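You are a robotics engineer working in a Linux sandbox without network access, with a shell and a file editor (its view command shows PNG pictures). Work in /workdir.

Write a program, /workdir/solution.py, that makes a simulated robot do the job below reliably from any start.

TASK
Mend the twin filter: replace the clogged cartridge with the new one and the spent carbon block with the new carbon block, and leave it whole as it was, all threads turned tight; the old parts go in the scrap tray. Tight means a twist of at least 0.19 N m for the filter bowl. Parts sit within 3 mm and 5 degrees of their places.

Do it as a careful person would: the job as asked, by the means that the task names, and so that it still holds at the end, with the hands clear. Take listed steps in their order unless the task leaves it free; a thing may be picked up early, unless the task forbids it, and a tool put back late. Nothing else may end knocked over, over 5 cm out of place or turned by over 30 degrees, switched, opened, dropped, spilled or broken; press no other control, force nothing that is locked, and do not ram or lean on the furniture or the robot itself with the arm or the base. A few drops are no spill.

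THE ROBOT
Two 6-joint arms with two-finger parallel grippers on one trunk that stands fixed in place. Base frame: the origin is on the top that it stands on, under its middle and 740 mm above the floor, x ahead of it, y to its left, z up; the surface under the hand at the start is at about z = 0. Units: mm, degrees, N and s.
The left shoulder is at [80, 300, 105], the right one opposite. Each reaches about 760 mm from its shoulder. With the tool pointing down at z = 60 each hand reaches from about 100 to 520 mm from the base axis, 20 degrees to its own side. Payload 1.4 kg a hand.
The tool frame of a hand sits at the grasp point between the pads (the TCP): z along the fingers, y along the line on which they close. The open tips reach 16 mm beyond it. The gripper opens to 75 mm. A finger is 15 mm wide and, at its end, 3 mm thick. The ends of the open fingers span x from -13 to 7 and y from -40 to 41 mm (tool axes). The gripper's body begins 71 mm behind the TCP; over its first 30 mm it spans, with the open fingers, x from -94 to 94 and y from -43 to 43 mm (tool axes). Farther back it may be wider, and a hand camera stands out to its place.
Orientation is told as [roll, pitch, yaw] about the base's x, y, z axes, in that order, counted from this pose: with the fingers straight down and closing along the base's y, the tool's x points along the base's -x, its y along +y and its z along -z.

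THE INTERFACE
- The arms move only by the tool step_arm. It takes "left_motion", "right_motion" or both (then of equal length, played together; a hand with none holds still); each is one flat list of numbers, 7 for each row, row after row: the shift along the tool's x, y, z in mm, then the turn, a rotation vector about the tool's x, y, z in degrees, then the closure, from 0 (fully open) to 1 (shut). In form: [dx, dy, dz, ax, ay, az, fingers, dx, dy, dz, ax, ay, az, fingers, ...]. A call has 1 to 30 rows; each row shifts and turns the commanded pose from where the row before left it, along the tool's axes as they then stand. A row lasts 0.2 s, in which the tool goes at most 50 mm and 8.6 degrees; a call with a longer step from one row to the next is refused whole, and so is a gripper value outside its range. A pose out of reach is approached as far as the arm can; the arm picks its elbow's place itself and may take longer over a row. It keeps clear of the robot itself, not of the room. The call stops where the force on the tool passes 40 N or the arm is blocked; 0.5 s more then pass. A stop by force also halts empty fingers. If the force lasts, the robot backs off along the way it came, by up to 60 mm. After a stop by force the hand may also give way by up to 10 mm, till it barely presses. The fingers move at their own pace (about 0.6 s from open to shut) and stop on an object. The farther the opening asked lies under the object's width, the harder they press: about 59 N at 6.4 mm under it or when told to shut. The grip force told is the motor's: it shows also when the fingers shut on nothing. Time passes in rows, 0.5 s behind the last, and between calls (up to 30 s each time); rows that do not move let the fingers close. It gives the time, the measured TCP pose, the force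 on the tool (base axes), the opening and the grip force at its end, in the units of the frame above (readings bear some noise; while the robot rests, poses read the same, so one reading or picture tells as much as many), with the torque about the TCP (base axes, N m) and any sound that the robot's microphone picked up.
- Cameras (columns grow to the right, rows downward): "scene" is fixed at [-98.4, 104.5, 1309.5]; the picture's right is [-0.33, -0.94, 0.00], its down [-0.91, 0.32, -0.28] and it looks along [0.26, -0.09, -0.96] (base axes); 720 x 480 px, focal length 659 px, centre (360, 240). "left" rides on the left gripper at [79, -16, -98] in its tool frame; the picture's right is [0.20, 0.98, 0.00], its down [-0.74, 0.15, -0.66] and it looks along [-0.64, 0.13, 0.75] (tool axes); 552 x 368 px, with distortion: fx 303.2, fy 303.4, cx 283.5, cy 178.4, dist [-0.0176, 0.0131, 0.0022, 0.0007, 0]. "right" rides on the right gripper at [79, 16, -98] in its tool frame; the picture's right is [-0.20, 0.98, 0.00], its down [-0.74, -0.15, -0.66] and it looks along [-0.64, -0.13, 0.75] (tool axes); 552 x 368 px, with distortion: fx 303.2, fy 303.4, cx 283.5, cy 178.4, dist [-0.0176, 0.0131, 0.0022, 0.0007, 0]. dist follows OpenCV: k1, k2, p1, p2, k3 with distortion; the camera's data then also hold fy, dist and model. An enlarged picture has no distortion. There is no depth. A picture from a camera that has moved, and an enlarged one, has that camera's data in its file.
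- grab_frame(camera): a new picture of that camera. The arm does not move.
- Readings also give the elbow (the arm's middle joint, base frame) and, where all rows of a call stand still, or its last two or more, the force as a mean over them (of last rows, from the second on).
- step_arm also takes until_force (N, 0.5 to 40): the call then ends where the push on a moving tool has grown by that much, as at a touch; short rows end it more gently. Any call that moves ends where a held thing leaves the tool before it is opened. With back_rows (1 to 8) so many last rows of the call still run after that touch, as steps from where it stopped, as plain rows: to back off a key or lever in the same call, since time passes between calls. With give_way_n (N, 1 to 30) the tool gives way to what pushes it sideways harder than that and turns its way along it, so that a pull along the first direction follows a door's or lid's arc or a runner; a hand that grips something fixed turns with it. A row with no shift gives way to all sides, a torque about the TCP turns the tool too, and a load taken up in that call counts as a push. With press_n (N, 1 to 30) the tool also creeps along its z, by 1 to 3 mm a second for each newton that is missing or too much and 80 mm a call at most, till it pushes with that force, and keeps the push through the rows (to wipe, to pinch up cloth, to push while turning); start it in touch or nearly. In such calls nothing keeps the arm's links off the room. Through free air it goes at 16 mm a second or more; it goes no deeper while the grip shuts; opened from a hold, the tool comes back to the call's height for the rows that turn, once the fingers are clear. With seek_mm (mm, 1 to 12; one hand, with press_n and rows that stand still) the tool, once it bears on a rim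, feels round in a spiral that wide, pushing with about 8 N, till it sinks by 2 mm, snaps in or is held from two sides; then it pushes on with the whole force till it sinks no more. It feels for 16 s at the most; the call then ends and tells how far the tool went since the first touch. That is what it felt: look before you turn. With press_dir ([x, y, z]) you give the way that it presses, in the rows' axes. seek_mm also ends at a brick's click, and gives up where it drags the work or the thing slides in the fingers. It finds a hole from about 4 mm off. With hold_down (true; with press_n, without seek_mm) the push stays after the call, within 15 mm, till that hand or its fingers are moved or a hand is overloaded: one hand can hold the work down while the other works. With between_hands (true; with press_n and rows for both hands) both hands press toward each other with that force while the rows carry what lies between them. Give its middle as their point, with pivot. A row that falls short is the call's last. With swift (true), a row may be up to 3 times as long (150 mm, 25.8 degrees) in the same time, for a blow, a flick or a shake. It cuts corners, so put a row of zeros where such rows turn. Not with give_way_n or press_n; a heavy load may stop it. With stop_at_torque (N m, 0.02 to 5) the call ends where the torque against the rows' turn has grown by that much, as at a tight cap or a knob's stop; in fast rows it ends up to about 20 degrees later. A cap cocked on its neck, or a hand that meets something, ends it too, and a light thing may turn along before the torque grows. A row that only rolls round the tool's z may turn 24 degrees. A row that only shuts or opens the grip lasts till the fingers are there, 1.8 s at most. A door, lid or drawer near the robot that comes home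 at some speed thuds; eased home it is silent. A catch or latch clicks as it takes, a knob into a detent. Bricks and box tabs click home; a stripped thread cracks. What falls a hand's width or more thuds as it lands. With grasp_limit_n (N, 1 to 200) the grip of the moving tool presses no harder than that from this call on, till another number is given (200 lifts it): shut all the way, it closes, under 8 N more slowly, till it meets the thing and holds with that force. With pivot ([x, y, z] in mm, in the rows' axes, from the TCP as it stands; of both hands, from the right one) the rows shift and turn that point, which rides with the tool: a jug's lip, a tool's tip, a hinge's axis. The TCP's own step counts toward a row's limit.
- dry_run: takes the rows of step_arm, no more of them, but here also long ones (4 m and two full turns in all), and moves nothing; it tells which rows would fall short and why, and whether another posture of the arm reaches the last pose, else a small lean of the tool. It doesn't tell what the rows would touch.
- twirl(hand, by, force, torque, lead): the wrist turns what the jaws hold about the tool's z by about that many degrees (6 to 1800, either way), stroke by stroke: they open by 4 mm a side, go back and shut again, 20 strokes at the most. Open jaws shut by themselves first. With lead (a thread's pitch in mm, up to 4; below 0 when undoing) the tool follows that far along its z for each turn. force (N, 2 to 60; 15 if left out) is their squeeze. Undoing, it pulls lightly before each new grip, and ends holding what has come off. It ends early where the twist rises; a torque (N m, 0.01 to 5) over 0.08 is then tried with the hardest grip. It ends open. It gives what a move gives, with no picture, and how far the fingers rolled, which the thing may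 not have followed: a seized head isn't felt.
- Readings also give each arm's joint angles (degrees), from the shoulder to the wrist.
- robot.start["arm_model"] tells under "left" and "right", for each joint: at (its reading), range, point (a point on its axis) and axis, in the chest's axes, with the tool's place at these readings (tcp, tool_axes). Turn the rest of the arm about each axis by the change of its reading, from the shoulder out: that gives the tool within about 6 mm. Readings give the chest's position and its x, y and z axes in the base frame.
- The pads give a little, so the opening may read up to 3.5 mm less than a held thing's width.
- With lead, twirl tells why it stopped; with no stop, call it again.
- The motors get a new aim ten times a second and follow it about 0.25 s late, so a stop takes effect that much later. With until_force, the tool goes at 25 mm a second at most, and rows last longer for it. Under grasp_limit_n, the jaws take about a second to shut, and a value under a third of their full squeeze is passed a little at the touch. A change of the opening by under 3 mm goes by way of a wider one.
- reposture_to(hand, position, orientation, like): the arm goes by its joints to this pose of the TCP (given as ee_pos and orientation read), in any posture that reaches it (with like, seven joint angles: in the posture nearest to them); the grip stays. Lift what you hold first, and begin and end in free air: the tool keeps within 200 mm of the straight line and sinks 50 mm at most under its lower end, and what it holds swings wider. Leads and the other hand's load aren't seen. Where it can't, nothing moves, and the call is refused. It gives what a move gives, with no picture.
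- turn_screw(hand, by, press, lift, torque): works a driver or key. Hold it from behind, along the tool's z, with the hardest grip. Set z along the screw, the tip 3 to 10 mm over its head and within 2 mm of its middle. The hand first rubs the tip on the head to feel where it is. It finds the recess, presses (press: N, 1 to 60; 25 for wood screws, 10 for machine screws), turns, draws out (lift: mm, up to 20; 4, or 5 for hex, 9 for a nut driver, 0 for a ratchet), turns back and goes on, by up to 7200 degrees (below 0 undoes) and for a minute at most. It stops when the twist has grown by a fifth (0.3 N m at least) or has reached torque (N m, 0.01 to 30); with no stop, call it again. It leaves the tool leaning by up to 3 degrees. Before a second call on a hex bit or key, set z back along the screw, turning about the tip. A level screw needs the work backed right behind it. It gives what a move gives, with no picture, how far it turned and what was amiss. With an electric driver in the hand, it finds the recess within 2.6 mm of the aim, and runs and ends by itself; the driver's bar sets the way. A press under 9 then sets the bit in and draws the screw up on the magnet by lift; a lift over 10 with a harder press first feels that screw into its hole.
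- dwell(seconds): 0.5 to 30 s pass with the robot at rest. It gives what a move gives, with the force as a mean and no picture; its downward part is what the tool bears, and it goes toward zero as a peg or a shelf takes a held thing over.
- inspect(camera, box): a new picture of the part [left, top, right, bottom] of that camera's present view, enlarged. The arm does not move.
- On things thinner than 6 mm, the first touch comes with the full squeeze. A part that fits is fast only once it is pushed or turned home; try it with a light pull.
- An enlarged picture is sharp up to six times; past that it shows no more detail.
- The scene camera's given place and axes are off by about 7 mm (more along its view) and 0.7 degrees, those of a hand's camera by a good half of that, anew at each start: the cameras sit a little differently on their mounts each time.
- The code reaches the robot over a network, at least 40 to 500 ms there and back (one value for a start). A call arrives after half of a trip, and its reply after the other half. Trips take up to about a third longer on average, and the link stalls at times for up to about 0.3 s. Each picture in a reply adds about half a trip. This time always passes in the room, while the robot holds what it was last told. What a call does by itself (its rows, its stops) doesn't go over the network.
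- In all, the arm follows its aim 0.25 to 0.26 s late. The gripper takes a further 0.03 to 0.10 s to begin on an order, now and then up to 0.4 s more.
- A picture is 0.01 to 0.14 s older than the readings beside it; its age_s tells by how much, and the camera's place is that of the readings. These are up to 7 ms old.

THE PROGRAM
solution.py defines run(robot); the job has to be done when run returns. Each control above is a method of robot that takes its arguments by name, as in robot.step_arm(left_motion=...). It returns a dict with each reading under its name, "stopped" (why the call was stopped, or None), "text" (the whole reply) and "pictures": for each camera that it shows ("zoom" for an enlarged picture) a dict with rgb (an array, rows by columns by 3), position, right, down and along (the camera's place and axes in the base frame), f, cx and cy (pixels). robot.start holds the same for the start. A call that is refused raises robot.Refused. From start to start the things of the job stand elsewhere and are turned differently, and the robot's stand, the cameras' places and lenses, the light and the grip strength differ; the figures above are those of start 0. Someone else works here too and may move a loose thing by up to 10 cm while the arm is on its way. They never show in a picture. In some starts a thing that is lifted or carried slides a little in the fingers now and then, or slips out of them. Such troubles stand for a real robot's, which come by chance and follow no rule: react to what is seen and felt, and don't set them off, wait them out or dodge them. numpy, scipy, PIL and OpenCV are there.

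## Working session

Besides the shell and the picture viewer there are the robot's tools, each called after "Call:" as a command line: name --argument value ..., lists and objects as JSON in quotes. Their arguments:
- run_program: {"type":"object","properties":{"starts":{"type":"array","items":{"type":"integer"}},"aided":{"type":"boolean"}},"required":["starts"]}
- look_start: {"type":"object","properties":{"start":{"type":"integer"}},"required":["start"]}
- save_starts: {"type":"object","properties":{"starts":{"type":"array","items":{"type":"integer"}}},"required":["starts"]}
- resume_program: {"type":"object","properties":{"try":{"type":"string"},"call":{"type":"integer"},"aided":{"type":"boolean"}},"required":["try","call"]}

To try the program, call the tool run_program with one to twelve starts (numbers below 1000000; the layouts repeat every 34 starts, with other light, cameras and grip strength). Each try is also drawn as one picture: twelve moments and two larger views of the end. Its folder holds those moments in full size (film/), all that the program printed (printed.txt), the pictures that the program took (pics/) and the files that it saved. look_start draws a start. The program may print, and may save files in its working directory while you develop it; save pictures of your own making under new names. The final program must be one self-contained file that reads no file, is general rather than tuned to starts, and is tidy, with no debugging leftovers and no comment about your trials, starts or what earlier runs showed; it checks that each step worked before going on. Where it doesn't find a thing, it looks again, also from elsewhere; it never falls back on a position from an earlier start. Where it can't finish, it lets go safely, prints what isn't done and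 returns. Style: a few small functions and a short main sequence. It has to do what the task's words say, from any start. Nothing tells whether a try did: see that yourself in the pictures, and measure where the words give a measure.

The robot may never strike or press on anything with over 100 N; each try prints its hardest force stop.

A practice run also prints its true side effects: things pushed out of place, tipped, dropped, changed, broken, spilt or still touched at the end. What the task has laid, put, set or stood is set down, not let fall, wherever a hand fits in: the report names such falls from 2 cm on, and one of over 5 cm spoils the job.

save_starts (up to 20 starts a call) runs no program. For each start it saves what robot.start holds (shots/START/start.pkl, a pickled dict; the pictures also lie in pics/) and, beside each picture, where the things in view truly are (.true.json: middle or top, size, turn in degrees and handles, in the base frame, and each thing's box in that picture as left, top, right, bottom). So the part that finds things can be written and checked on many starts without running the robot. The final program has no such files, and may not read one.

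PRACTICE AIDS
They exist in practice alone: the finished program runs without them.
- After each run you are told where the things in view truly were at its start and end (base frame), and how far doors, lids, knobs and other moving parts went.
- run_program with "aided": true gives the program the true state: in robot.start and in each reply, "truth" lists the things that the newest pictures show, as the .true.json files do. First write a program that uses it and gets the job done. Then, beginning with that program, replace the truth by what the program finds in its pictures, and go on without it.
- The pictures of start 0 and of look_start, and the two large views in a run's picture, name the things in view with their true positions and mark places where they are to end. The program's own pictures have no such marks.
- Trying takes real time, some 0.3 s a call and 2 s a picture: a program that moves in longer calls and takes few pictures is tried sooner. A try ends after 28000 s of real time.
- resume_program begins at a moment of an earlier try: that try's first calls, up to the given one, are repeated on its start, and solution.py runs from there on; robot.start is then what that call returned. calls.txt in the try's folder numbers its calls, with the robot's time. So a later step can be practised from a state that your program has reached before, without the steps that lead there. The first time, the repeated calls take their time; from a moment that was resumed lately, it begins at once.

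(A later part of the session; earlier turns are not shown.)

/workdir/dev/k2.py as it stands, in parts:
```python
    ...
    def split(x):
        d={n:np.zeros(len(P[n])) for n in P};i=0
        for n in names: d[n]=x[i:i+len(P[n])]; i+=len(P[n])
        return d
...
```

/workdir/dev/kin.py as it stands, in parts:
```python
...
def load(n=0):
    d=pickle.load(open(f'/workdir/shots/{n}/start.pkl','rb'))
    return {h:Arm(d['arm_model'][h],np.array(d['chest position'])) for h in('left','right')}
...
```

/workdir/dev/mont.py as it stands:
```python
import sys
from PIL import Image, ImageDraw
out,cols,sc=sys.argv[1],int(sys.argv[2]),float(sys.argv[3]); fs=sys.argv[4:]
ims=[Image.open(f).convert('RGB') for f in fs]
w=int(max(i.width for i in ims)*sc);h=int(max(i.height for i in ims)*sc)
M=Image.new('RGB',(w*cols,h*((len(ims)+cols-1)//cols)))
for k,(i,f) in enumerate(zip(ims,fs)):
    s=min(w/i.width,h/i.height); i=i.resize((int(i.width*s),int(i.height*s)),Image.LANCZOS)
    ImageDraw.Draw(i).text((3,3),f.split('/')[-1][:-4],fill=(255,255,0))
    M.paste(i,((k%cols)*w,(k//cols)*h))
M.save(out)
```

Call:
run_program --starts '[38,47,56,5,7,8,9,10,11,12,14,15]' --aided true

```text
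start 38: the program ran to its end; ended at 547 s after 349 calls; force stops 0; side effects: wf old carbon is still touched; picture: runs/018_start38/film.png
truly, at the start (base frame, mm): new cartridge middle [244.0, 65.0, 46.0], turned 174.0 degrees; new carbon block middle [130.0, -107.0, 46.0], turned -139.0 degrees; filter bowl middle [360.0, 72.0, 80.0], turned -90.0 degrees; filter bowl middle [360.0, -32.0, 80.0], turned -90.0 degrees; clogged cartridge middle [360.0, 72.0, 74.0], turned -90.0 degrees; spent carbon block middle [360.0, -32.0, 74.0], turned -90.0 degrees; scrap top [418.0, -279.0, 4.0], turned -83.0 degrees; scrap tray middle [418.0, -279.0, 15.0], turned -83.0 degrees; cross screwdriver middle [485.0, 440.0, 15.0], turned -90.0 degrees; bare marble slab middle [350.0, 500.0, 16.0], turned -90.0 degrees; twin filter leaflet middle [642.0, 11.0, 133.0], turned -94.0 degrees; finished plate stand middle [670.0, 560.0, 64.0], turned -90.0 degrees; cutlery beaker middle [15.0, 475.0, 43.0], turned -92.0 degrees
truly, at the end (base frame, mm): new cartridge middle [360.0, 72.0, 74.0], turned -171.0 degrees; new carbon block middle [130.0, -107.0, 46.0], turned -139.0 degrees; filter bowl middle [360.0, 72.0, 80.0], turned -115.0 degrees; filter bowl middle [243.0, -60.0, 51.0], turned -170.0 degrees; clogged cartridge middle [420.0, -322.0, 50.0], turned -145.0 degrees; spent carbon block middle [367.0, -336.0, 204.0], turned -82.0 degrees; scrap top [418.0, -279.0, 4.0], turned -83.0 degrees; scrap tray middle [418.0, -279.0, 15.0], turned -83.0 degrees; bare marble slab middle [350.0, 500.0, 16.0], turned -90.0 degrees; cross screwdriver middle [485.0, 440.0, 15.0], turned -90.0 degrees
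Not done: the spent carbon block could not be set down
END cpu 14

start 47: the program ran to its end; ended at 548 s after 322 calls; force stops 0; side effects: none; picture: runs/018_start47/film.png
truly, at the start (base frame, mm): new cartridge middle [141.0, 126.0, 46.0], turned 27.0 degrees; new carbon block middle [123.0, -64.0, 46.0], turned -173.0 degrees; filter bowl middle [260.0, 122.0, 80.0], turned -90.0 degrees; filter bowl middle [260.0, 18.0, 80.0], turned -90.0 degrees; clogged cartridge middle [260.0, 122.0, 74.0], turned -90.0 degrees; spent carbon block middle [260.0, 18.0, 74.0], turned -90.0 degrees; scrap top [256.0, -276.0, 4.0], turned 41.0 degrees; scrap tray middle [256.0, -276.0, 15.0], turned 41.0 degrees; cross screwdriver middle [385.0, 490.0, 15.0], turned -90.0 degrees; twin filter leaflet middle [522.0, 23.0, 133.0], turned -93.0 degrees; bare marble slab middle [250.0, 550.0, 16.0], turned -90.0 degrees; finished plate stand middle [570.0, 610.0, 64.0], turned -90.0 degrees
truly, at the end (base frame, mm): new cartridge middle [260.0, 122.0, 74.0], turned 19.0 degrees; new carbon block middle [260.0, 18.0, 74.0], turned -147.0 degrees; filter bowl middle [260.0, 122.0, 80.0], turned -113.0 degrees; filter bowl middle [260.0, 18.0, 80.0], turned -113.0 degrees; clogged cartridge middle [287.0, -248.0, 50.0], turned -157.0 degrees; spent carbon block middle [227.0, -301.0, 50.0], turned -147.0 degrees; scrap top [256.0, -276.0, 4.0], turned 41.0 degrees; scrap tray middle [256.0, -276.0, 15.0], turned 41.0 degrees; cross screwdriver middle [385.0, 490.0, 15.0], turned -90.0 degrees; bare marble slab middle [250.0, 550.0, 16.0], turned -90.0 degrees; twin filter leaflet middle [522.0, 23.0, 133.0], turned -93.0 degrees; finished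 plate stand middle [570.0, 610.0, 64.0], turned -90.0 degrees
END cpu 14

start 56: the program ran to its end; ended at 601 s after 345 calls; force stops 0; side effects: none; picture: runs/018_start56/film.png
truly, at the start (base frame, mm): new cartridge middle [85.0, -26.0, 46.0], turned 70.0 degrees; new carbon block middle [328.0, -192.0, 46.0], turned -20.0 degrees; filter bowl middle [260.0, 72.0, 80.0], turned -90.0 degrees; filter bowl middle [260.0, -32.0, 80.0], turned -90.0 degrees; clogged cartridge middle [260.0, 72.0, 74.0], turned -90.0 degrees; spent carbon block middle [260.0, -32.0, 74.0], turned -90.0 degrees; cross screwdriver middle [385.0, 440.0, 15.0], turned -90.0 degrees; bare marble slab middle [250.0, 500.0, 16.0], turned -90.0 degrees; scrap tray middle [162.0, -150.0, 15.0], turned 2.0 degrees; twin filter leaflet middle [557.0, -33.0, 133.0], turned -97.0 degrees; finished plate stand middle [570.0, 560.0, 64.0], turned -90.0 degrees
truly, at the end (base frame, mm): new cartridge middle [260.0, 72.0, 74.0], turned -43.0 degrees; new carbon block middle [260.0, -32.0, 74.0], turned 60.0 degrees; filter bowl middle [260.0, 72.0, 80.0], turned -106.0 degrees; filter bowl middle [260.0, -32.0, 80.0], turned -71.0 degrees; clogged cartridge middle [202.0, -147.0, 50.0], turned -118.0 degrees; spent carbon block middle [121.0, -152.0, 50.0], turned -63.0 degrees; cross screwdriver middle [385.0, 440.0, 15.0], turned -90.0 degrees; bare marble slab middle [250.0, 500.0, 16.0], turned -90.0 degrees; scrap tray middle [162.0, -150.0, 15.0], turned 2.0 degrees; finished plate stand middle [570.0, 560.0, 64.0], turned -90.0 degrees; twin filter leaflet middle [557.0, -33.0, 133.0], turned -97.0 degrees
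END cpu 15

start 5: the program ran to its end; ended at 623 s after 329 calls; force stops 0; side effects: none; picture: runs/018_start5/film.png
truly, at the start (base frame, mm): new cartridge middle [211.0, -29.0, 46.0], turned -18.0 degrees; new carbon block middle [242.0, -154.0, 46.0], turned -11.0 degrees; filter bowl middle [310.0, 122.0, 80.0], turned -90.0 degrees; filter bowl middle [310.0, 18.0, 80.0], turned -90.0 degrees; clogged cartridge middle [310.0, 122.0, 74.0], turned -90.0 degrees; spent carbon block middle [310.0, 18.0, 74.0], turned -90.0 degrees; scrap top [387.0, -245.0, 4.0], turned -97.0 degrees; scrap tray middle [387.0, -245.0, 15.0], turned -97.0 degrees; cross screwdriver middle [435.0, 490.0, 15.0], turned -90.0 degrees; twin filter leaflet middle [534.0, 102.0, 133.0], turned -104.0 degrees; bare marble slab middle [300.0, 550.0, 16.0], turned -90.0 degrees; finished plate stand middle [620.0, 610.0, 64.0], turned -90.0 degrees
truly, at the end (base frame, mm): new cartridge middle [310.0, 122.0, 74.0], turned 27.0 degrees; new carbon block middle [310.0, 18.0, 74.0], turned 9.0 degrees; filter bowl middle [310.0, 122.0, 80.0], turned -115.0 degrees; filter bowl middle [310.0, 18.0, 80.0], turned -113.0 degrees; clogged cartridge middle [391.0, -205.0, 50.0], turned -135.0 degrees; spent carbon block middle [385.0, -285.0, 50.0], turned 169.0 degrees; scrap top [387.0, -245.0, 4.0], turned -97.0 degrees; scrap tray middle [387.0, -245.0, 15.0], turned -97.0 degrees; cross screwdriver middle [435.0, 490.0, 15.0], turned -90.0 degrees; bare marble slab middle [300.0, 550.0, 16.0], turned -90.0 degrees; twin filter leaflet middle [534.0, 102.0, 133.0], turned -104.0 degrees
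END cpu 14

start 7: the program ran to its end; ended at 236 s after 143 calls; force stops 0; side effects: none; picture: runs/018_start7/film.png
truly, at the start (base frame, mm): new cartridge middle [344.0, 15.0, 46.0], turned 143.0 degrees; new carbon block middle [148.0, -36.0, 46.0], turned -137.0 degrees; filter bowl middle [260.0, 122.0, 80.0], turned -90.0 degrees; filter bowl middle [260.0, 18.0, 80.0], turned -90.0 degrees; clogged cartridge middle [260.0, 122.0, 74.0], turned -90.0 degrees; spent carbon block middle [260.0, 18.0, 74.0], turned -90.0 degrees; scrap top [301.0, -148.0, 4.0], turned 177.0 degrees; scrap tray middle [301.0, -148.0, 15.0], turned 177.0 degrees; cross screwdriver middle [385.0, 490.0, 15.0], turned -90.0 degrees; twin filter leaflet middle [563.0, 61.0, 133.0], turned -88.0 degrees; bare marble slab middle [250.0, 550.0, 16.0], turned -90.0 degrees; finished plate stand middle [570.0, 610.0, 64.0], turned -90.0 degrees
truly, at the end (base frame, mm): new cartridge middle [343.0, 8.0, 46.0], turned 145.0 degrees; new carbon block middle [148.0, -36.0, 46.0], turned -137.0 degrees; filter bowl middle [382.0, 91.0, 29.0], turned -94.0 degrees; filter bowl middle [260.0, 18.0, 80.0], turned -90.0 degrees; clogged cartridge middle [260.0, 122.0, 74.0], turned -90.0 degrees; spent carbon block middle [260.0, 18.0, 74.0], turned -90.0 degrees; scrap top [301.0, -148.0, 4.0], turned 177.0 degrees; cross screwdriver middle [385.0, 490.0, 15.0], turned -90.0 degrees; scrap tray middle [301.0, -148.0, 15.0], turned 177.0 degrees; bare marble slab middle [250.0, 550.0, 16.0], turned -90.0 degrees; twin filter leaflet middle [564.0, 61.0, 133.0], turned -88.0 degrees; finished plate stand middle [570.0, 610.0, 64.0], turned -90.0 degrees
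  82   154 LOST the sediment bowl slipped out of the fingers
Not done: not found: sediment bowl
END cpu 7

start 8: the program ran to its end; ended at 632 s after 318 calls; force stops 0; side effects: none; picture: runs/018_start8/film.png
truly, at the start (base frame, mm): new cartridge middle [440.0, 38.0, 46.0], turned 155.0 degrees; filter bowl middle [310.0, 122.0, 80.0], turned -90.0 degrees; filter bowl middle [310.0, 18.0, 80.0], turned -90.0 degrees; clogged cartridge middle [310.0, 122.0, 74.0], turned -90.0 degrees; spent carbon block middle [310.0, 18.0, 74.0], turned -90.0 degrees; scrap top [392.0, -211.0, 4.0], turned -88.0 degrees; scrap tray middle [392.0, -211.0, 15.0], turned -88.0 degrees; cross screwdriver middle [435.0, 490.0, 15.0], turned -90.0 degrees; bare marble slab middle [300.0, 550.0, 16.0], turned -90.0 degrees; twin filter leaflet middle [619.0, 74.0, 133.0], turned -86.0 degrees; finished plate stand middle [620.0, 610.0, 64.0], turned -90.0 degrees
truly, at the end (base frame, mm): new cartridge middle [310.0, 122.0, 74.0], turned 169.0 degrees; new carbon block middle [310.0, 18.0, 74.0], turned 30.0 degrees; filter bowl middle [310.0, 122.0, 80.0], turned -112.0 degrees; filter bowl middle [310.0, 18.0, 80.0], turned -113.0 degrees; clogged cartridge middle [393.0, -171.0, 50.0], turned -127.0 degrees; spent carbon block middle [394.0, -251.0, 50.0], turned 177.0 degrees; scrap tray middle [392.0, -211.0, 15.0], turned -88.0 degrees; cross screwdriver middle [435.0, 490.0, 15.0], turned -90.0 degrees; bare marble slab middle [300.0, 550.0, 16.0], turned -90.0 degrees; twin filter leaflet middle [619.0, 74.0, 133.0], turned -86.0 degrees
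END cpu 14

start 9: the program ran to its end; ended at 552 s after 319 calls; force stops 0; side effects: none; picture: runs/018_start9/film.png
truly, at the start (base frame, mm): new cartridge middle [245.0, 110.0, 46.0], turned 141.0 degrees; new carbon block middle [230.0, 19.0, 46.0], turned -53.0 degrees; filter bowl middle [360.0, 122.0, 80.0], turned -90.0 degrees; filter bowl middle [360.0, 18.0, 80.0], turned -90.0 degrees; clogged cartridge middle [360.0, 122.0, 74.0], turned -90.0 degrees; spent carbon block middle [360.0, 18.0, 74.0], turned -90.0 degrees; scrap top [352.0, -239.0, 4.0], turned -93.0 degrees; scrap tray middle [352.0, -239.0, 15.0], turned -93.0 degrees; cross screwdriver middle [485.0, 490.0, 15.0], turned -90.0 degrees; bare marble slab middle [350.0, 550.0, 16.0], turned -90.0 degrees; twin filter leaflet middle [582.0, -14.0, 133.0], turned -100.0 degrees; finished plate stand middle [670.0, 610.0, 64.0], turned -90.0 degrees
truly, at the end (base frame, mm): new cartridge middle [360.0, 122.0, 74.0], turned 174.0 degrees; new carbon block middle [282.0, -50.0, 21.0], turned 37.0 degrees; filter bowl middle [360.0, 122.0, 80.0], turned -110.0 degrees; filter bowl middle [431.0, 241.0, 51.0], turned -80.0 degrees; clogged cartridge middle [350.0, -200.0, 50.0], turned -126.0 degrees; spent carbon block middle [352.0, -277.0, 50.0], turned -140.0 degrees; scrap top [352.0, -239.0, 4.0], turned -93.0 degrees; scrap tray middle [352.0, -239.0, 15.0], turned -93.0 degrees; cross screwdriver middle [485.0, 490.0, 15.0], turned -90.0 degrees; bare marble slab middle [350.0, 550.0, 16.0], turned -90.0 degrees; twin filter leaflet middle [582.0, -14.0, 133.0], turned -100.0 degrees
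 259   472 LOST the new carbon block slipped out of the fingers
Not done: not found: new carbon block
END cpu 14

start 10: the program ran to its end; ended at 307 s after 219 calls; force stops 0; side effects: none; picture: runs/018_start10/film.png
truly, at the start (base frame, mm): new cartridge middle [215.0, 3.0, 46.0], turned 155.0 degrees; filter bowl middle [310.0, 122.0, 80.0], turned -90.0 degrees; filter bowl middle [310.0, 18.0, 80.0], turned -90.0 degrees; clogged cartridge middle [310.0, 122.0, 74.0], turned -90.0 degrees; spent carbon block middle [310.0, 18.0, 74.0], turned -90.0 degrees; scrap top [386.0, -164.0, 4.0], turned 71.0 degrees; scrap tray middle [386.0, -164.0, 15.0], turned 71.0 degrees; cross screwdriver middle [435.0, 490.0, 15.0], turned -90.0 degrees; bare marble slab middle [300.0, 550.0, 16.0], turned -90.0 degrees; twin filter leaflet middle [603.0, -9.0, 133.0], turned -90.0 degrees; finished plate stand middle [620.0, 610.0, 64.0], turned -90.0 degrees
truly, at the end (base frame, mm): new cartridge middle [310.0, 122.0, 74.0], turned 116.0 degrees; new carbon block middle [129.0, -52.0, 46.0], turned -72.0 degrees; filter bowl middle [378.0, 238.0, 51.0], turned -86.0 degrees; filter bowl middle [310.0, 18.0, 80.0], turned -90.0 degrees; clogged cartridge middle [402.0, -126.0, 50.0], turned -73.0 degrees; spent carbon block middle [310.0, 18.0, 74.0], turned -90.0 degrees; scrap top [386.0, -164.0, 4.0], turned 71.0 degrees; scrap tray middle [386.0, -164.0, 15.0], turned 71.0 degrees; twin filter leaflet middle [603.0, -9.0, 133.0], turned -90.0 degrees
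 140   209 LOST the new cartridge is not in its place
 158   232 LOST the new cartridge is not in its place
 179   257 LOST the new cartridge is not in its place
 197   279 LOST the new cartridge is not in its place
 217   303 LOST the new cartridge is not in its place
Not done: the new cartridge could not be carried
END cpu 12

start 11: the program ran to its end; ended at 330 s after 226 calls; force stops 0; side effects: none; picture: runs/018_start11/film.png
truly, at the start (base frame, mm): new cartridge middle [387.0, 27.0, 46.0], turned -28.0 degrees; new carbon block middle [109.0, -16.0, 46.0], turned -113.0 degrees; filter bowl middle [310.0, 122.0, 80.0], turned -90.0 degrees; filter bowl middle [310.0, 18.0, 80.0], turned -90.0 degrees; clogged cartridge middle [310.0, 122.0, 74.0], turned -90.0 degrees; spent carbon block middle [310.0, 18.0, 74.0], turned -90.0 degrees; scrap top [320.0, -160.0, 4.0], turned -117.0 degrees; scrap tray middle [320.0, -160.0, 15.0], turned -117.0 degrees; cross screwdriver middle [435.0, 490.0, 15.0], turned -90.0 degrees; bare marble slab middle [300.0, 550.0, 16.0], turned -90.0 degrees; twin filter leaflet middle [548.0, 1.0, 133.0], turned -90.0 degrees; finished plate stand middle [620.0, 610.0, 64.0], turned -90.0 degrees
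truly, at the end (base frame, mm): new cartridge middle [387.0, 27.0, 46.0], turned -28.0 degrees; new carbon block middle [109.0, -16.0, 46.0], turned -113.0 degrees; filter bowl middle [188.0, 98.0, 51.0], turned -136.0 degrees; filter bowl middle [310.0, 18.0, 80.0], turned -90.0 degrees; clogged cartridge middle [340.0, -125.0, 50.0], turned -117.0 degrees; spent carbon block middle [310.0, 18.0, 74.0], turned -90.0 degrees; scrap top [320.0, -160.0, 4.0], turned -117.0 degrees; cross screwdriver middle [435.0, 490.0, 15.0], turned -90.0 degrees; scrap tray middle [320.0, -160.0, 15.0], turned -117.0 degrees; bare marble slab middle [300.0, 550.0, 16.0], turned -90.0 degrees; twin filter leaflet middle [548.0, 1.0, 133.0], turned -90.0 degrees
 123   193 LOST the new cartridge is not in its place
 145   223 LOST the new cartridge is not in its place
 167   252 LOST the new cartridge is not in its place
 189   282 LOST the new cartridge is not in its place
 211   310 LOST the new cartridge is not in its place
Not done: the new cartridge could not be carried
END cpu 13

start 12: the program ran to its end; ended at 610 s after 363 calls; force stops 0; side effects: none; picture: runs/018_start12/film.png
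truly, at the start (base frame, mm): new cartridge middle [161.0, -196.0, 46.0], turned -142.0 degrees; new carbon block middle [256.0, -273.0, 46.0], turned -174.0 degrees; filter bowl middle [310.0, 72.0, 80.0], turned -90.0 degrees; filter bowl middle [310.0, -32.0, 80.0], turned -90.0 degrees; clogged cartridge middle [310.0, 72.0, 74.0], turned -90.0 degrees; spent carbon block middle [310.0, -32.0, 74.0], turned -90.0 degrees; scrap top [410.0, -216.0, 4.0], turned -94.0 degrees; scrap tray middle [410.0, -216.0, 15.0], turned -94.0 degrees; cross screwdriver middle [435.0, 440.0, 15.0], turned -90.0 degrees; bare marble slab middle [300.0, 500.0, 16.0], turned -90.0 degrees; twin filter leaflet middle [606.0, -141.0, 133.0], turned -89.0 degrees; finished plate stand middle [620.0, 560.0, 64.0], turned -90.0 degrees
truly, at the end (base frame, mm): new cartridge middle [310.0, 72.0, 74.0], turned -135.0 degrees; new carbon block middle [310.0, -32.0, 74.0], turned -69.0 degrees; filter bowl middle [310.0, 72.0, 80.0], turned -112.0 degrees; filter bowl middle [310.0, -32.0, 80.0], turned -29.0 degrees; clogged cartridge middle [415.0, -177.0, 50.0], turned -112.0 degrees; spent carbon block middle [407.0, -256.0, 50.0], turned -177.0 degrees; scrap top [410.0, -216.0, 4.0], turned -94.0 degrees; cross screwdriver middle [435.0, 440.0, 15.0], turned -90.0 degrees; scrap tray middle [410.0, -216.0, 15.0], turned -94.0 degrees; bare marble slab middle [300.0, 500.0, 16.0], turned -90.0 degrees; twin filter leaflet middle [606.0, -141.0, 133.0], turned -89.0 degrees; finished plate stand middle [620.0, 560.0, 64.0], turned -90.0 degrees
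 240   418 REACH
END cpu 16

start 14: the program ran to its end; ended at 584 s after 328 calls; force stops 0; side effects: none; picture: runs/018_start14/film.png
truly, at the start (base frame, mm): new cartridge middle [315.0, -123.0, 46.0], turned -169.0 degrees; new carbon block middle [158.0, -117.0, 46.0], turned 136.0 degrees; filter bowl middle [260.0, 122.0, 80.0], turned -90.0 degrees; filter bowl middle [260.0, 18.0, 80.0], turned -90.0 degrees; clogged cartridge middle [260.0, 122.0, 74.0], turned -90.0 degrees; spent carbon block middle [260.0, 18.0, 74.0], turned -90.0 degrees; scrap tray middle [282.0, -263.0, 15.0], turned -106.0 degrees; cross screwdriver middle [385.0, 490.0, 15.0], turned -90.0 degrees; twin filter leaflet middle [533.0, -37.0, 133.0], turned -86.0 degrees; bare marble slab middle [250.0, 550.0, 16.0], turned -90.0 degrees; finished plate stand middle [570.0, 610.0, 64.0], turned -90.0 degrees
truly, at the end (base frame, mm): new cartridge middle [260.0, 122.0, 74.0], turned -170.0 degrees; new carbon block middle [260.0, 18.0, 74.0], turned 158.0 degrees; filter bowl middle [260.0, 122.0, 80.0], turned -113.0 degrees; filter bowl middle [260.0, 18.0, 80.0], turned -114.0 degrees; clogged cartridge middle [293.0, -224.0, 50.0], turned -137.0 degrees; spent carbon block middle [275.0, -299.0, 50.0], turned -166.0 degrees; scrap tray middle [282.0, -263.0, 15.0], turned -106.0 degrees; cross screwdriver middle [385.0, 490.0, 15.0], turned -90.0 degrees; bare marble slab middle [250.0, 550.0, 16.0], turned -90.0 degrees; twin filter leaflet middle [533.0, -37.0, 133.0], turned -86.0 degrees; finished plate stand middle [570.0, 610.0, 64.0], turned -90.0 degrees
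END cpu 15

start 15: the simulator could not run this start; take another
```

```bash
cd /workdir; cat > dev/tr.py <<'E'
import pickle,sys
start,log=pickle.load(open(f'runs/{sys.argv[1]}/log.pkl','rb'))
for i in range(int(sys.argv[2]),int(sys.argv[3])+1):
    n,k,r=log[i-1]
    t=[(x['centre'],x['tilt']) for x in r.get('truth',[]) if sys.argv[4] in x['name']]
    if n!='step_arm': print(i,n,t); continue
    s='left' if 'left_motion' in k else 'right'
    extra=[l for l in r['text'].split('\n') if not l.startswith(('left_','right_','time_s','chest'))]
    print(i,r['time_s'],s[0],len(k[s+'_motion'])//7,*[f'{a}={b}' for a,b in k.items() if 'motion' not in a],r[s+'_ee_pos'],r[s+'_finger_gap'],r[s+'_grasp_force'],t,' '.join(extra)[:150])
E
python dev/tr.py 018_start7 76 84 bowl; python dev/tr.py 018_start9 253 261 'new carbon'
```

```text
76 141.5 l 26 stop_at_torque=1.0 [254.9, 111.0, 108.7] 55.4 57.1 [([260.0, 121.0, 87.0], 1), ([260.0, 18.0, 80.0], 0)] left joints allow a turn about the tool's z of: [230.0, -10.0]
77 143.1 l 4 until_force=10 [255.7, 110.5, 119.5] 55.4 56.8 [([261.0, 120.0, 98.0], 1), ([260.0, 18.0, 80.0], 0)] left joints allow a turn about the tool's z of: [230.0, -10.0]
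78 146.5 l 13 [252.3, 119.0, 120.9] 55.4 57.0 [([258.0, 121.0, 99.0], 0), ([260.0, 18.0, 80.0], 0)] left joints allow a turn about the tool's z of: [120.0, -120.0]
79 148.9 l 7 [253.0, 120.6, 210.6] 55.4 57.4 [([258.0, 122.0, 189.0], 0), ([260.0, 18.0, 80.0], 0)] left joints allow a turn about the tool's z of: [120.0, -120.0]
80 149.9 l 1 [250.7, 121.6, 234.3] 55.4 56.5 [([258.0, 122.0, 212.0], 5), ([260.0, 18.0, 80.0], 0)] left joints allow a turn about the tool's z of: [120.0, -120.0]
81 151.6 l 4 [324.0, 232.8, 235.1] 55.4 57.0 [([330.0, 233.0, 214.0], 6), ([260.0, 18.0, 80.0], 0)] left joints allow a turn about the tool's z of: [120.0, -120.0]
82 154.2 l 5 [330.0, 233.0, 113.6] 0.0 44.0 [([377.0, 66.0, 29.0], 91), ([260.0, 18.0, 80.0], 0)] left joints allow a turn about the tool's z of: [120.0, -120.0] heard: thud stopped in row 5 (left hand): the held thing left the tool; the commanded 
83 156.0 l 5 [329.1, 232.2, 239.4] 74.8 0.1 [([382.0, 91.0, 29.0], 91), ([260.0, 18.0, 80.0], 0)] left joints allow a turn about the tool's z of: [120.0, -120.0]
84 157.3 l 3 [352.8, 334.2, 251.9] 74.8 0.0 [([382.0, 91.0, 29.0], 91), ([260.0, 18.0, 80.0], 0)] left joints allow a turn about the tool's z of: [120.0, -120.0]
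253 grab_frame [([230.0, 19.0, 46.0], 0)]
254 464.7 l 1 [224.1, 13.9, 66.5] 62.0 0.1 [([230.0, 19.0, 46.0], 0)] left joints allow a turn about the tool's z of: [120.0, -120.0]
255 465.7 l 1 [224.4, 15.7, 64.9] 62.0 0.0 [([230.0, 19.0, 46.0], 0)] left joints allow a turn about the tool's z of: [120.0, -120.0]
256 466.7 l 1 [223.6, 15.4, 65.6] 62.0 0.1 [([230.0, 19.0, 46.0], 0)] left joints allow a turn about the tool's z of: [120.0, -120.0]
257 468.3 l 1 grasp_limit_n=200 [223.6, 15.9, 65.7] 40.6 59.0 [([230.0, 20.0, 46.0], 0)] left joints allow a turn about the tool's z of: [120.0, -120.0]
258 469.7 l 3 [223.6, 17.4, 100.2] 40.6 59.7 [([230.0, 21.0, 81.0], 0)] left joints allow a turn about the tool's z of: [120.0, -120.0]
259 471.6 l 5 [224.8, 18.9, 240.6] 13.9 0.1 [([278.0, -45.0, 22.0], 90)] left joints allow a turn about the tool's z of: [120.0, -120.0] heard: thud
260 474.4 l 10 [354.6, 332.7, 247.8] 74.9 0.1 [([282.0, -50.0, 21.0], 90)] left joints allow a turn about the tool's z of: [120.0, -120.0]
261 477.5 r 12 [297.8, -238.3, 249.0] 62.0 0.2 [([282.0, -50.0, 21.0], 90)] right joints allow a turn about the tool's z of: [10.0, -240.0]
```

```bash
cd /workdir; for s in 10 11; do grep -v learn runs/018_start$s/notes.txt | grep -B6 -m2 LOST | cut -c1-170; done; grep -v learn runs/018_start38/notes.txt | tail -22 | cut -c1-170
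```

```text
 131   199 held new cartridge 0.32 59.41 [ 0.1  0.3 -0.1 -0.  -0.6 -0. ] #53
 131   199 held new cartridge 0.33 59.15 [ 1.8  0.7 -3.  -0.1  2.  -0. ] #54
 131   199 fit socket 0.49 55.03 [-0.3 -0.2  1. ] #55
 135   203 stage 26 [ 1.3 -1.1 27. ] |nca -1,51,55 y131 t0
 136   205 lowered [ 2.  -0.6  0. ] [-0.7, 0.4, 3.7] |nca -1,52,28 y131 t0
 140   209 fit new cartridge 0.36 49.61 [-1.1  0.6  0.8] #56
 140   209 LOST the new cartridge is not in its place
--
 151   225 held new cartridge 0.38 70.20 [-0.9  0.7  0.2  0.3 -0.8  0.1] #58
 151   225 fit socket 0.48 71.53 [-0.5  0.6  0.8] #59
 153   226 stage 26 [-0.7 -0.4 25.8] |nca -2,52,54 y116 t0
 154   228 left stopped  the force on the tool changed by as much as was asked [-0.4, 0.6, -0.8] [0.01, 0.01, 0.01]
 154   228 lowered [ 1.1 -0.  -0.1] [-0.4, 0.6, -0.8] |nca 0,52,28 y116 t0
 158   232 fit new cartridge 0.40 51.22 [-0.9  0.2  0.4] #60
 158   232 LOST the new cartridge is not in its place
 109   175 stage 20 [-0.4  0.7 20.4] |cca 26,-197,23 y-117 t1
 110   176 lowered [3.  3.5 1.4] [-1.1, -0.5, 2.8] |cca 30,-195,4 y-117 t0
 114   180 fit clogged cartridge 0.86 65.94 [-0.9  0.1  0.3] #50
 114   180 plan new cartridge left 2.24 -8.00 30.00
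 120   189 fit new cartridge 0.98 45.00 [0.3 0.1 0.3] #51
 123   193 fit new cartridge 0.00 0.00 [0. 0. 0.] #52
 123   193 LOST the new cartridge is not in its place
 138   213 spot new cartridge 0.88 [ 75.5 -40.5   0. ]
 138   213 fit new cartridge 1.00 12.00 [ 0.7 -3.1 -0.1] #53
 138   213 fit new cartridge 0.84 36.49 [ 1.6 -1.6  0.1] #54
 138   213 plan new cartridge left 2.51 -8.00 30.00
 142   218 fit new cartridge 1.00 48.62 [ 0.2 -1.2  0.4] #55
 145   223 fit new cartridge 0.00 0.00 [0. 0. 0.] #56
 145   223 LOST the new cartridge is not in its place
 327   521 spot scrap tray 0.40 [  59.2 -298.2    0. ]
 327   521 fit scrap tray 0.71 9.46 [-0.4 -7.5  0.1] #76
 327   521 fit scrap tray 0.98 39.00 [-2.7 -2.9 -0.3] #77
 327   521 fit scrap tray 0.71 28.79 [-0.1 -7.2 -0.5] #78
 327   521 spot new carbon block 0.65 [-225.2 -126.8    0. ]
 327   521 fit new carbon block 0.86 31.65 [-6.5  0.1  0.6] #79
 327   521 fit new carbon block 0.98 48.80 [-5.7  0.9  0.4] #80
 331   525 held spent carbon block 0.12 15.74 [ 0.9 -0.2  0.   0.1 -0.1  0. ] #81
 331   525 held spent carbon block 0.22 27.15 [ -5.6  -0.  -23.1   0.4   6.    0. ] #82
 331   525 fit scrap tray 0.78 61.33 [-1.8  1.6  0.4] #83
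 332   526 right stopped  the force on the tool changed by as much as was asked [-1.2, 0.6, -0.2] [-0.01, 0.02, -0.01]
 333   528 right stopped  the force on the tool changed by as much as was asked [1.2, 0.7, -0.1] [0.01, 0.02, -0.04]
 333   528 lowered [ 1.3  1.8 38.7] [1.2, 0.7, -0.1] |sbl 52,-258,5 y-66 t3
 334   529 right stopped  the force on the tool changed by as much as was asked [-2.5, -0.3, -1.4] [0.03, 0.01, -0.02]
 334   529 lowered [ 1.4  1.6 39.5] [-2.5, -0.3, -1.4] |sbl 48,-259,5 y-66 t1
 349   547 spot scrap tray 0.39 [  59.2 -298.2    0. ]
 349   547 fit scrap tray 0.80 10.88 [-0.6 -7.5  0.1] #84
 349   547 fit scrap tray 0.98 40.14 [-2.3 -2.8 -0.4] #85
 349   547 fit scrap tray 0.71 27.01 [-1.2 -4.8  0.2] #86
 349   547 spot new carbon block 0.65 [-225.2 -126.8    0. ]
 349   547 fit new carbon block 0.91 33.56 [-6.7 -0.1  0.7] #87
 349   547 fit new carbon block 0.99 49.54 [-5.8  0.9  0.2] #88
```

```bash
cd /workdir; python dev/tr.py 018_start38 228 300 'spent' | sed 's/left joints allow.*\]//; s/right joints allow.*\]//' | awk 'NR<=60' | grep -v grab_frame | cut -c1-150 | head -42; grep -E 'held|lowered' runs/018_start38/notes.txt | cut -c1-150
```

```text
228 395.7 r 1 grasp_limit_n=200 [360.6, -33.8, 106.1] 74.5 0.0 [([360.0, -32.0, 74.0], 0)] 
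229 396.6 r 1 [359.8, -32.6, 106.9] 74.5 0.1 [([360.0, -32.0, 74.0], 0)] 
230 398.5 r 1 grasp_limit_n=200 [359.4, -32.8, 106.5] 55.4 49.6 [([360.0, -32.0, 74.0], 0)] 
231 399.7 r 23 stop_at_torque=1.0 [360.3, -34.4, 105.9] 55.8 50.0 [([360.0, -32.0, 74.0], 0)]  stopped in row 3 (right hand): the torque grew by the a
232 401.2 r 4 until_force=10 [361.5, -35.0, 106.8] 55.4 49.9 [([360.0, -32.0, 74.0], 0)]  stopped in row 4 (right hand): the force on the tool changed
233 402.3 r 1 grasp_limit_n=200 [358.2, -33.4, 104.5] 74.9 0.0 [([360.0, -32.0, 74.0], 0)] 
234 403.1 r 1 [358.5, -29.6, 107.3] 74.9 0.1 [([360.0, -32.0, 74.0], 0)] 
235 404.6 r 1 grasp_limit_n=200 [357.5, -30.4, 107.0] 55.8 50.2 [([360.0, -32.0, 74.0], 0)] 
236 406.0 r 23 stop_at_torque=1.0 [360.2, -33.8, 106.4] 55.4 48.7 [([360.0, -32.0, 74.0], 0)]  stopped in row 4 (right hand): the torque grew by the a
237 407.5 r 4 until_force=10 [360.2, -33.7, 107.0] 55.4 47.4 [([360.0, -32.0, 74.0], 0)]  stopped in row 4 (right hand): the force on the tool changed
238 408.5 r 1 grasp_limit_n=200 [360.3, -33.8, 106.3] 74.9 0.0 [([360.0, -32.0, 74.0], 0)] 
239 409.6 r 2 [359.7, -32.4, 105.9] 74.9 0.1 [([360.0, -32.0, 74.0], 0)] 
240 411.1 r 1 grasp_limit_n=200 [359.1, -32.4, 106.4] 55.4 50.1 [([360.0, -32.0, 74.0], 0)] 
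241 412.4 r 23 stop_at_torque=1.0 [361.3, -35.0, 105.6] 55.4 49.0 [([360.0, -32.0, 74.0], 0)]  stopped in row 4 (right hand): the torque grew by the a
242 413.8 r 4 until_force=10 [361.6, -35.0, 105.9] 55.4 49.0 [([360.0, -32.0, 74.0], 0)]  stopped in row 4 (right hand): the force on the tool changed
243 414.8 r 1 grasp_limit_n=200 [361.1, -34.7, 105.2] 74.9 0.0 [([360.0, -32.0, 74.0], 0)] 
244 415.8 r 2 [360.5, -31.7, 106.5] 74.9 0.1 [([360.0, -32.0, 74.0], 0)] 
245 417.4 r 1 grasp_limit_n=200 [358.5, -31.7, 106.6] 55.4 49.8 [([360.0, -32.0, 74.0], 0)] 
246 418.7 r 23 stop_at_torque=1.0 [361.2, -34.7, 105.3] 55.4 48.6 [([360.0, -32.0, 74.0], 0)]  stopped in row 4 (right hand): the torque grew by the a
247 420.2 r 4 until_force=10 [361.4, -34.8, 106.0] 55.0 48.4 [([360.0, -32.0, 74.0], 0)]  stopped in row 4 (right hand): the force on the tool changed
248 421.2 r 1 grasp_limit_n=200 [359.0, -33.3, 103.3] 74.9 0.1 [([360.0, -32.0, 74.0], 0)] 
249 422.2 r 2 [358.2, -30.3, 106.3] 74.9 0.1 [([360.0, -32.0, 74.0], 0)] 
250 423.8 r 1 grasp_limit_n=200 [357.8, -31.0, 106.7] 55.8 50.0 [([360.0, -32.0, 74.0], 0)] 
251 425.1 r 23 stop_at_torque=1.0 [360.6, -34.4, 106.2] 55.4 47.6 [([360.0, -32.0, 74.0], 0)]  stopped in row 4 (right hand): the torque grew by the a
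252 426.6 r 4 until_force=10 [360.6, -34.2, 106.7] 55.0 47.0 [([360.0, -32.0, 74.0], 0)]  stopped in row 4 (right hand): the force on the tool changed
253 427.6 r 1 grasp_limit_n=200 [360.5, -34.3, 105.0] 74.9 0.1 [([360.0, -32.0, 74.0], 0)] 
254 428.6 r 2 [361.0, -33.1, 107.0] 74.9 0.1 [([360.0, -32.0, 74.0], 0)] 
255 430.2 r 1 grasp_limit_n=200 [360.1, -33.8, 107.2] 55.4 49.7 [([360.0, -32.0, 74.0], 0)] 
256 431.8 r 23 stop_at_torque=1.0 [365.9, -37.6, 105.8] 55.0 46.4 [([360.0, -32.0, 74.0], 0)]  stopped in row 4 (right hand): the torque grew by the a
257 433.3 r 4 until_force=10 [362.8, -35.6, 117.3] 54.6 45.5 [([360.0, -32.0, 74.0], 0)] 
258 434.5 r 3 [362.0, -34.4, 117.0] 54.6 45.6 [([359.0, -32.0, 74.0], 1)] 
259 436.5 r 7 [359.2, -36.2, 207.1] 54.6 46.0 [([360.0, -32.0, 74.0], 0)] 
260 437.4 r 1 [358.5, -34.4, 229.4] 54.6 45.3 [([360.0, -32.0, 74.0], 0)] 
261 440.1 r 10 [245.5, -70.6, 233.7] 54.6 45.3 [([360.0, -32.0, 74.0], 0)] 
262 441.7 r 5 [245.5, -67.1, 105.8] 54.6 46.3 [([360.0, -32.0, 74.0], 0)] 
263 442.5 r 1 [244.9, -67.1, 105.5] 54.6 45.4 [([360.0, -32.0, 74.0], 0)] 
265 444.2 r 2 until_force=10 [246.5, -59.7, 91.9] 54.6 45.4 [([360.0, -32.0, 74.0], 0)] 
266 445.0 r 1 [244.9, -59.4, 89.2] 54.6 45.1 [([360.0, -32.0, 74.0], 0)] 
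267 445.8 r 1 [246.8, -60.9, 89.3] 54.6 45.0 [([360.0, -32.0, 74.0], 0)] 
268 446.6 r 1 [246.2, -61.1, 86.7] 54.6 45.3 [([360.0, -32.0, 74.0], 0)] 
269 448.6 r 5 until_force=7 [246.2, -59.4, 71.2] 54.6 45.5 [([360.0, -32.0, 74.0], 0)]  stopped in row 5 (right hand): the force on the tool changed b
270 449.6 r 1 grasp_limit_n=200 [247.2, -58.4, 71.2] 74.5 0.0 [([360.0, -32.0, 74.0], 0)] 
  86   141 held sediment bowl 0.62 122.83 [ 4.2 -0.2  0.  -0.2 -0.4 -0.1] #44
  86   141 held sediment bowl 0.63 124.47 [ 4.3 -0.2 -0.  -0.3 -0.2 -0.1] #45
  88   145 lowered [ 0.9 -1.6  1.7] [-0.1, 0.2, -0.9] |fbo -62,172,1 y-101 t1
 107   172 held clogged cartridge 0.58 54.65 [ 1.4  0.2  0.4  0.4 -0.3  0.1] #47
 107   172 held clogged cartridge 0.58 51.96 [ 4.  -0.1 -4.5  0.6  3.1  0.2] #48
 112   178 lowered [ 0.2 -1.2 -0.3] [-0.8, 0.8, 2.2] |cca 60,-342,4 y-145 t0
 135   204 held new cartridge 0.39 78.00 [-1.   0.   0.7 -0.1 -0.1 -0. ] #53
 135   204 held new cartridge 0.41 81.18 [-1.   0.   0.7 -0.1 -0.2 -0. ] #54
 140   210 lowered [0.3 1.3 0.2] [0.9, -0.8, 3.9] |nca 0,52,28 y-171 t0
 160   232 held sediment bowl 0.66 136.64 [-0.2 -0.4  0.5 -0.3  0.4 -0.1] #59
 160   232 held sediment bowl 0.67 137.66 [-0.3 -0.5  0.6 -0.4  0.6 -0.1] #60
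 169   243 lowered [-0.6 -0.6  0.5] [2.2, -2.0, 1.9] |nca 0,52,28 y-171 t0 |fbo 0,52,35 y-115 t0
 264   442 held carbon bowl 0.64 116.72 [-7.  -0.9 -0.8 -0.5  1.1 -0.3] #62
 264   442 held carbon bowl 0.66 119.72 [-7.3 -0.8 -0.7 -0.5  0.9 -0.3] #63
 269   449 lowered [-0.2  0.8  2.2] [-1.5, -0.5, 0.4] |fbo -117,-81,1 y-170 t1
 287   472 held spent carbon block 0.16 21.24 [ 0.7 -0.4  0.5 -0.1 -0.  -0. ] #65
 287   472 held spent carbon block 0.17 23.07 [ 0.9 -0.5  0.4 -0.1  1.  -0. ] #66
 289   476 lowered [-5.4  0.3 38.5] [0.0, 0.9, 0.4] |sbl 46,-262,4 y-66 t1
 290   477 lowered [-7.5 -0.1 38.5] [-1.0, 0.4, 0.6] |sbl 44,-262,4 y-66 t1
 309   499 held spent carbon block 0.15 19.75 [ 0.5 -0.3 -0.5 -0.1 -0.  -0. ] #73
 309   499 held spent carbon block 0.17 22.94 [ 1.4 -0.7 -1.  -0.1  0.7 -0. ] #74
 311   502 lowered [-0.8  2.6 37.9] [-0.6, -0.3, 0.5] |sbl 50,-260,4 y-66 t0
 312   504 lowered [-5.6  1.4 37.8] [-1.7, 0.3, 0.6] |sbl 45,-261,4 y-66 t1
 331   525 held spent carbon block 0.12 15.74 [ 0.9 -0.2  0.   0.1 -0.1  0. ] #81
 331   525 held spent carbon block 0.22 27.15 [ -5.6  -0.  -23.1   0.4   6.    0. ] #82
 333   528 lowered [ 1.3  1.8 38.7] [1.2, 0.7, -0.1] |sbl 52,-258,5 y-66 t3
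 334   529 lowered [ 1.4  1.6 39.5] [-2.5, -0.3, -1.4] |sbl 48,-259,5 y-66 t1
```

```bash
cd /workdir; grep -v learn runs/018_start38/notes.txt | awk '$1>=186 && $1<=232 || $1>=254 && $1<=258' | grep -v 'stopped' | cut -c1-150; python dev/tr.py 018_start38 277 287 'spent' | sed 's/left joints allow.*\]//; s/right joints allow.*\]//' | cut -c1-150
```

```text
 186   301 revolved -121.52 [0. 0. 0.] [0.7, -1.0, 0.5] [-0.05, -0.09, -0.09] |nca 0,52,28 y-171 t0 |fbo 0,52,29 y-114 t0
 187   302 twist [0.06, -0.06, 0.33] -59.12 |nca 0,52,28 y-171 t0 |fbo 0,52,29 y-114 t0
 188   302 twist [0.03, 0.41, 0.33] -59.95 |nca 0,52,28 y-171 t0 |fbo 0,52,29 y-115 t0
 189   303 twist [0.18, 0.18, 0.64] -60.48 |nca 0,52,28 y-171 t0 |fbo 0,52,29 y-115 t0
 193   307 fit sediment bowl 0.59 81.09 [-1.  -0.7  1. ] #61
 193   307 parking [-117.3  -78.6    8.5] 75.00 304.74
 193   307 plan carbon bowl right 14.15 -30.00 -50.00
 193   307 strokes [-90.  90.]
 202   322 revolved -40.34 [-2.1 -1.9  2.3] [-1.8, -3.5, -1.4] [0.02, -0.01, 0.0] |fbo 0,-52,29 y-90 t0 |sbl 0,-52,28 y-90 t0
 203   324 squeeze 55.40 50.10 [-2.0, -2.0, 0.2]
 204   329 revolved 178.64 [-1.9  2.7  4.9] [-3.0, 2.2, -1.1] [-0.7, 0.47, -0.06] |fbo 0,-52,30 y89 t0 |sbl 0,-52,28 y-90 t0
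 206   335 revolved -179.81 [-2.1 -1.4  1.5] [-2.4, -3.5, -2.3] [0.01, 0.01, 0.0] |fbo 0,-52,30 y89 t0 |sbl 0,-52,28 y-90 t0
 207   337 squeeze 55.40 50.10 [-1.3, -1.6, -0.6]
 208   342 revolved 179.11 [-2.2  2.5  4.3] [-4.2, 0.5, -0.4] [-0.24, 0.17, -0.04] |fbo 0,-52,32 y-91 t0 |sbl 0,-52,28 y-90 t0
 210   349 revolved -179.61 [-2.   0.   1.3] [1.0, 0.3, 1.2] [0.0, -0.01, -0.01] |fbo 0,-52,32 y-91 t0 |sbl 0,-52,28 y-90 t0
 211   350 squeeze 55.40 49.60 [0.7, 1.1, 0.9]
 212   356 revolved 179.91 [-2.1  2.5  4.3] [-2.8, 0.0, 0.5] [0.01, -0.06, -0.05] |fbo 0,-52,33 y89 t0 |sbl 0,-52,28 y-90 t0
 214   362 revolved -180.05 [-2.1 -1.7  2.2] [-2.1, -4.5, -1.2] [0.01, -0.01, 0.03] |fbo 0,-52,33 y89 t0 |sbl 0,-52,28 y-90 t0
 215   363 squeeze 55.40 50.00 [-2.0, -2.1, 0.2]
 216   369 revolved 179.59 [-2.1  2.   4.6] [3.6, 3.6, 1.6] [-0.3, 0.36, -0.06] |fbo 0,-52,35 y-91 t0 |sbl 0,-52,28 y-90 t0
 217   370 pull -0.89 [1.2, 0.3, -0.3] |fbo 0,-52,35 y-91 t0 |sbl 0,-52,28 y-90 t0
 219   376 revolved -179.74 [-2.  -0.1  1.3] [-1.6, -2.0, -1.5] [-0.01, -0.03, 0.02] |fbo 0,-52,35 y-91 t0 |sbl 0,-52,28 y-90 t0
 220   378 squeeze 55.80 50.20 [-0.8, -1.4, 0.7]
 221   383 revolved 180.06 [-2.7  2.8  3.6] [-4.1, -2.3, -2.6] [-0.01, 0.07, -0.03] |fbo 0,-52,37 y91 t2 |sbl 0,-52,28 y-90 t0
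 222   385 pull 8.31 [3.0, 1.3, 1.1] |fbo 3,-53,43 y90 t2 |sbl 0,-52,28 y-90 t0
 224   391 revolved -179.83 [ 0.4 -0.3  0.6] [-1.9, -1.7, -1.6] [-0.01, 0.02, 0.03] |fbo 0,-52,35 y92 t0 |sbl 0,-52,28 y-90 t0
 225   392 squeeze 55.40 50.00 [-2.2, -1.9, -1.0]
 226   394 revolved 3.39 [0. 0. 0.] [0.5, -0.5, -1.1] [-0.13, 0.18, -0.05] |fbo 0,-52,35 y91 t0 |sbl 0,-52,28 y-90 t0
 227   395 pull -0.12 [1.8, 1.6, 1.1] |fbo 0,-52,35 y91 t0 |sbl 0,-52,28 y-90 t0
 229   397 revolved -2.55 [-0.5 -1.8 -0.7] [-0.6, -2.0, -0.6] [-0.02, 0.02, -0.01] |fbo 0,-52,35 y91 t0 |sbl 0,-52,28 y-90 t0
 230   398 squeeze 55.40 49.60 [-0.3, 0.0, -0.5]
 231   400 revolved 5.96 [0. 0. 0.] [1.6, -2.4, -0.1] [-0.15, 0.31, -0.01] |fbo 0,-52,35 y88 t0 |sbl 0,-52,28 y-90 t0
 232   401 pull 0.84 [1.1, 0.8, 1.3] |fbo 0,-52,35 y88 t0 |sbl 0,-52,28 y-90 t0
 254   429 revolved -10.90 [-1.6 -1.2 -0.2] [0.3, 0.4, -0.6] [0.02, 0.0, 0.01] |fbo 0,-52,35 y90 t0 |sbl 0,-52,28 y-90 t0
 255   430 squeeze 55.40 49.70 [-1.3, -3.0, 0.7]
 256   432 revolved 18.92 [0. 0. 0.] [0.7, 1.3, 0.0] [-0.31, 0.07, -0.04] |fbo 0,-52,35 y93 t0 |sbl 0,-52,28 y-90 t0
 257   433 pull 12.60 [-1.5, -2.7, -1.6] |fbo -3,-50,46 y93 t1 |sbl 0,-52,28 y-90 t0
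 258   434 revolved 20.60 [-2.   0.   2.3] [2.2, 2.2, 0.0] [-0.05, -0.05, -0.02] |fbo -5,-51,46 y114 t1 |sbl -1,-52,28 y-88 t1
277 461.5 r 5 until_force=12 [358.7, -33.6, 94.2] 61.6 0.1 [([360.0, -32.0, 74.0], 0)] 
278 462.4 r 1 [358.2, -33.8, 88.4] 61.6 0.0 [([360.0, -32.0, 74.0], 0)] 
279 463.2 r 1 [358.3, -33.7, 88.6] 61.6 0.1 [([360.0, -32.0, 74.0], 0)] 
280 464.0 r 1 [358.4, -33.1, 88.1] 61.6 0.0 [([360.0, -32.0, 74.0], 0)] 
281 465.5 r 1 grasp_limit_n=200 [358.4, -34.2, 88.3] 40.2 49.3 [([360.0, -32.0, 74.0], 1)] 
282 466.8 r 3 [358.8, -35.6, 121.7] 41.3 1.0 [([360.0, -32.0, 75.0], 1)] 
283 468.2 r 4 [357.6, -37.8, 227.2] 40.2 50.4 [([366.0, -28.0, 184.0], 14)] 
284 470.0 r 6 [405.6, -243.8, 230.9] 39.8 50.3 [([414.0, -242.0, 182.0], 7)] 
285 471.7 r 5 [407.6, -242.8, 101.1] 39.8 50.3 [([409.0, -241.0, 50.0], 0)] 
286 472.5 r 1 [407.5, -242.6, 100.9] 39.8 49.5 [([409.0, -241.0, 50.0], 0)] 
287 grab_frame [([409.0, -241.0, 50.0], 0)]
```

```bash
cd /workdir; python dev/mont.py m0.png 3 0.8 runs/018_start38/v065.jpg runs/018_start38/v082.jpg runs/018_start10/v056.jpg runs/018_start11/v051.jpg runs/018_start11/v052.jpg runs/018_start10/v053.jpg
```

```text
(no output)
```

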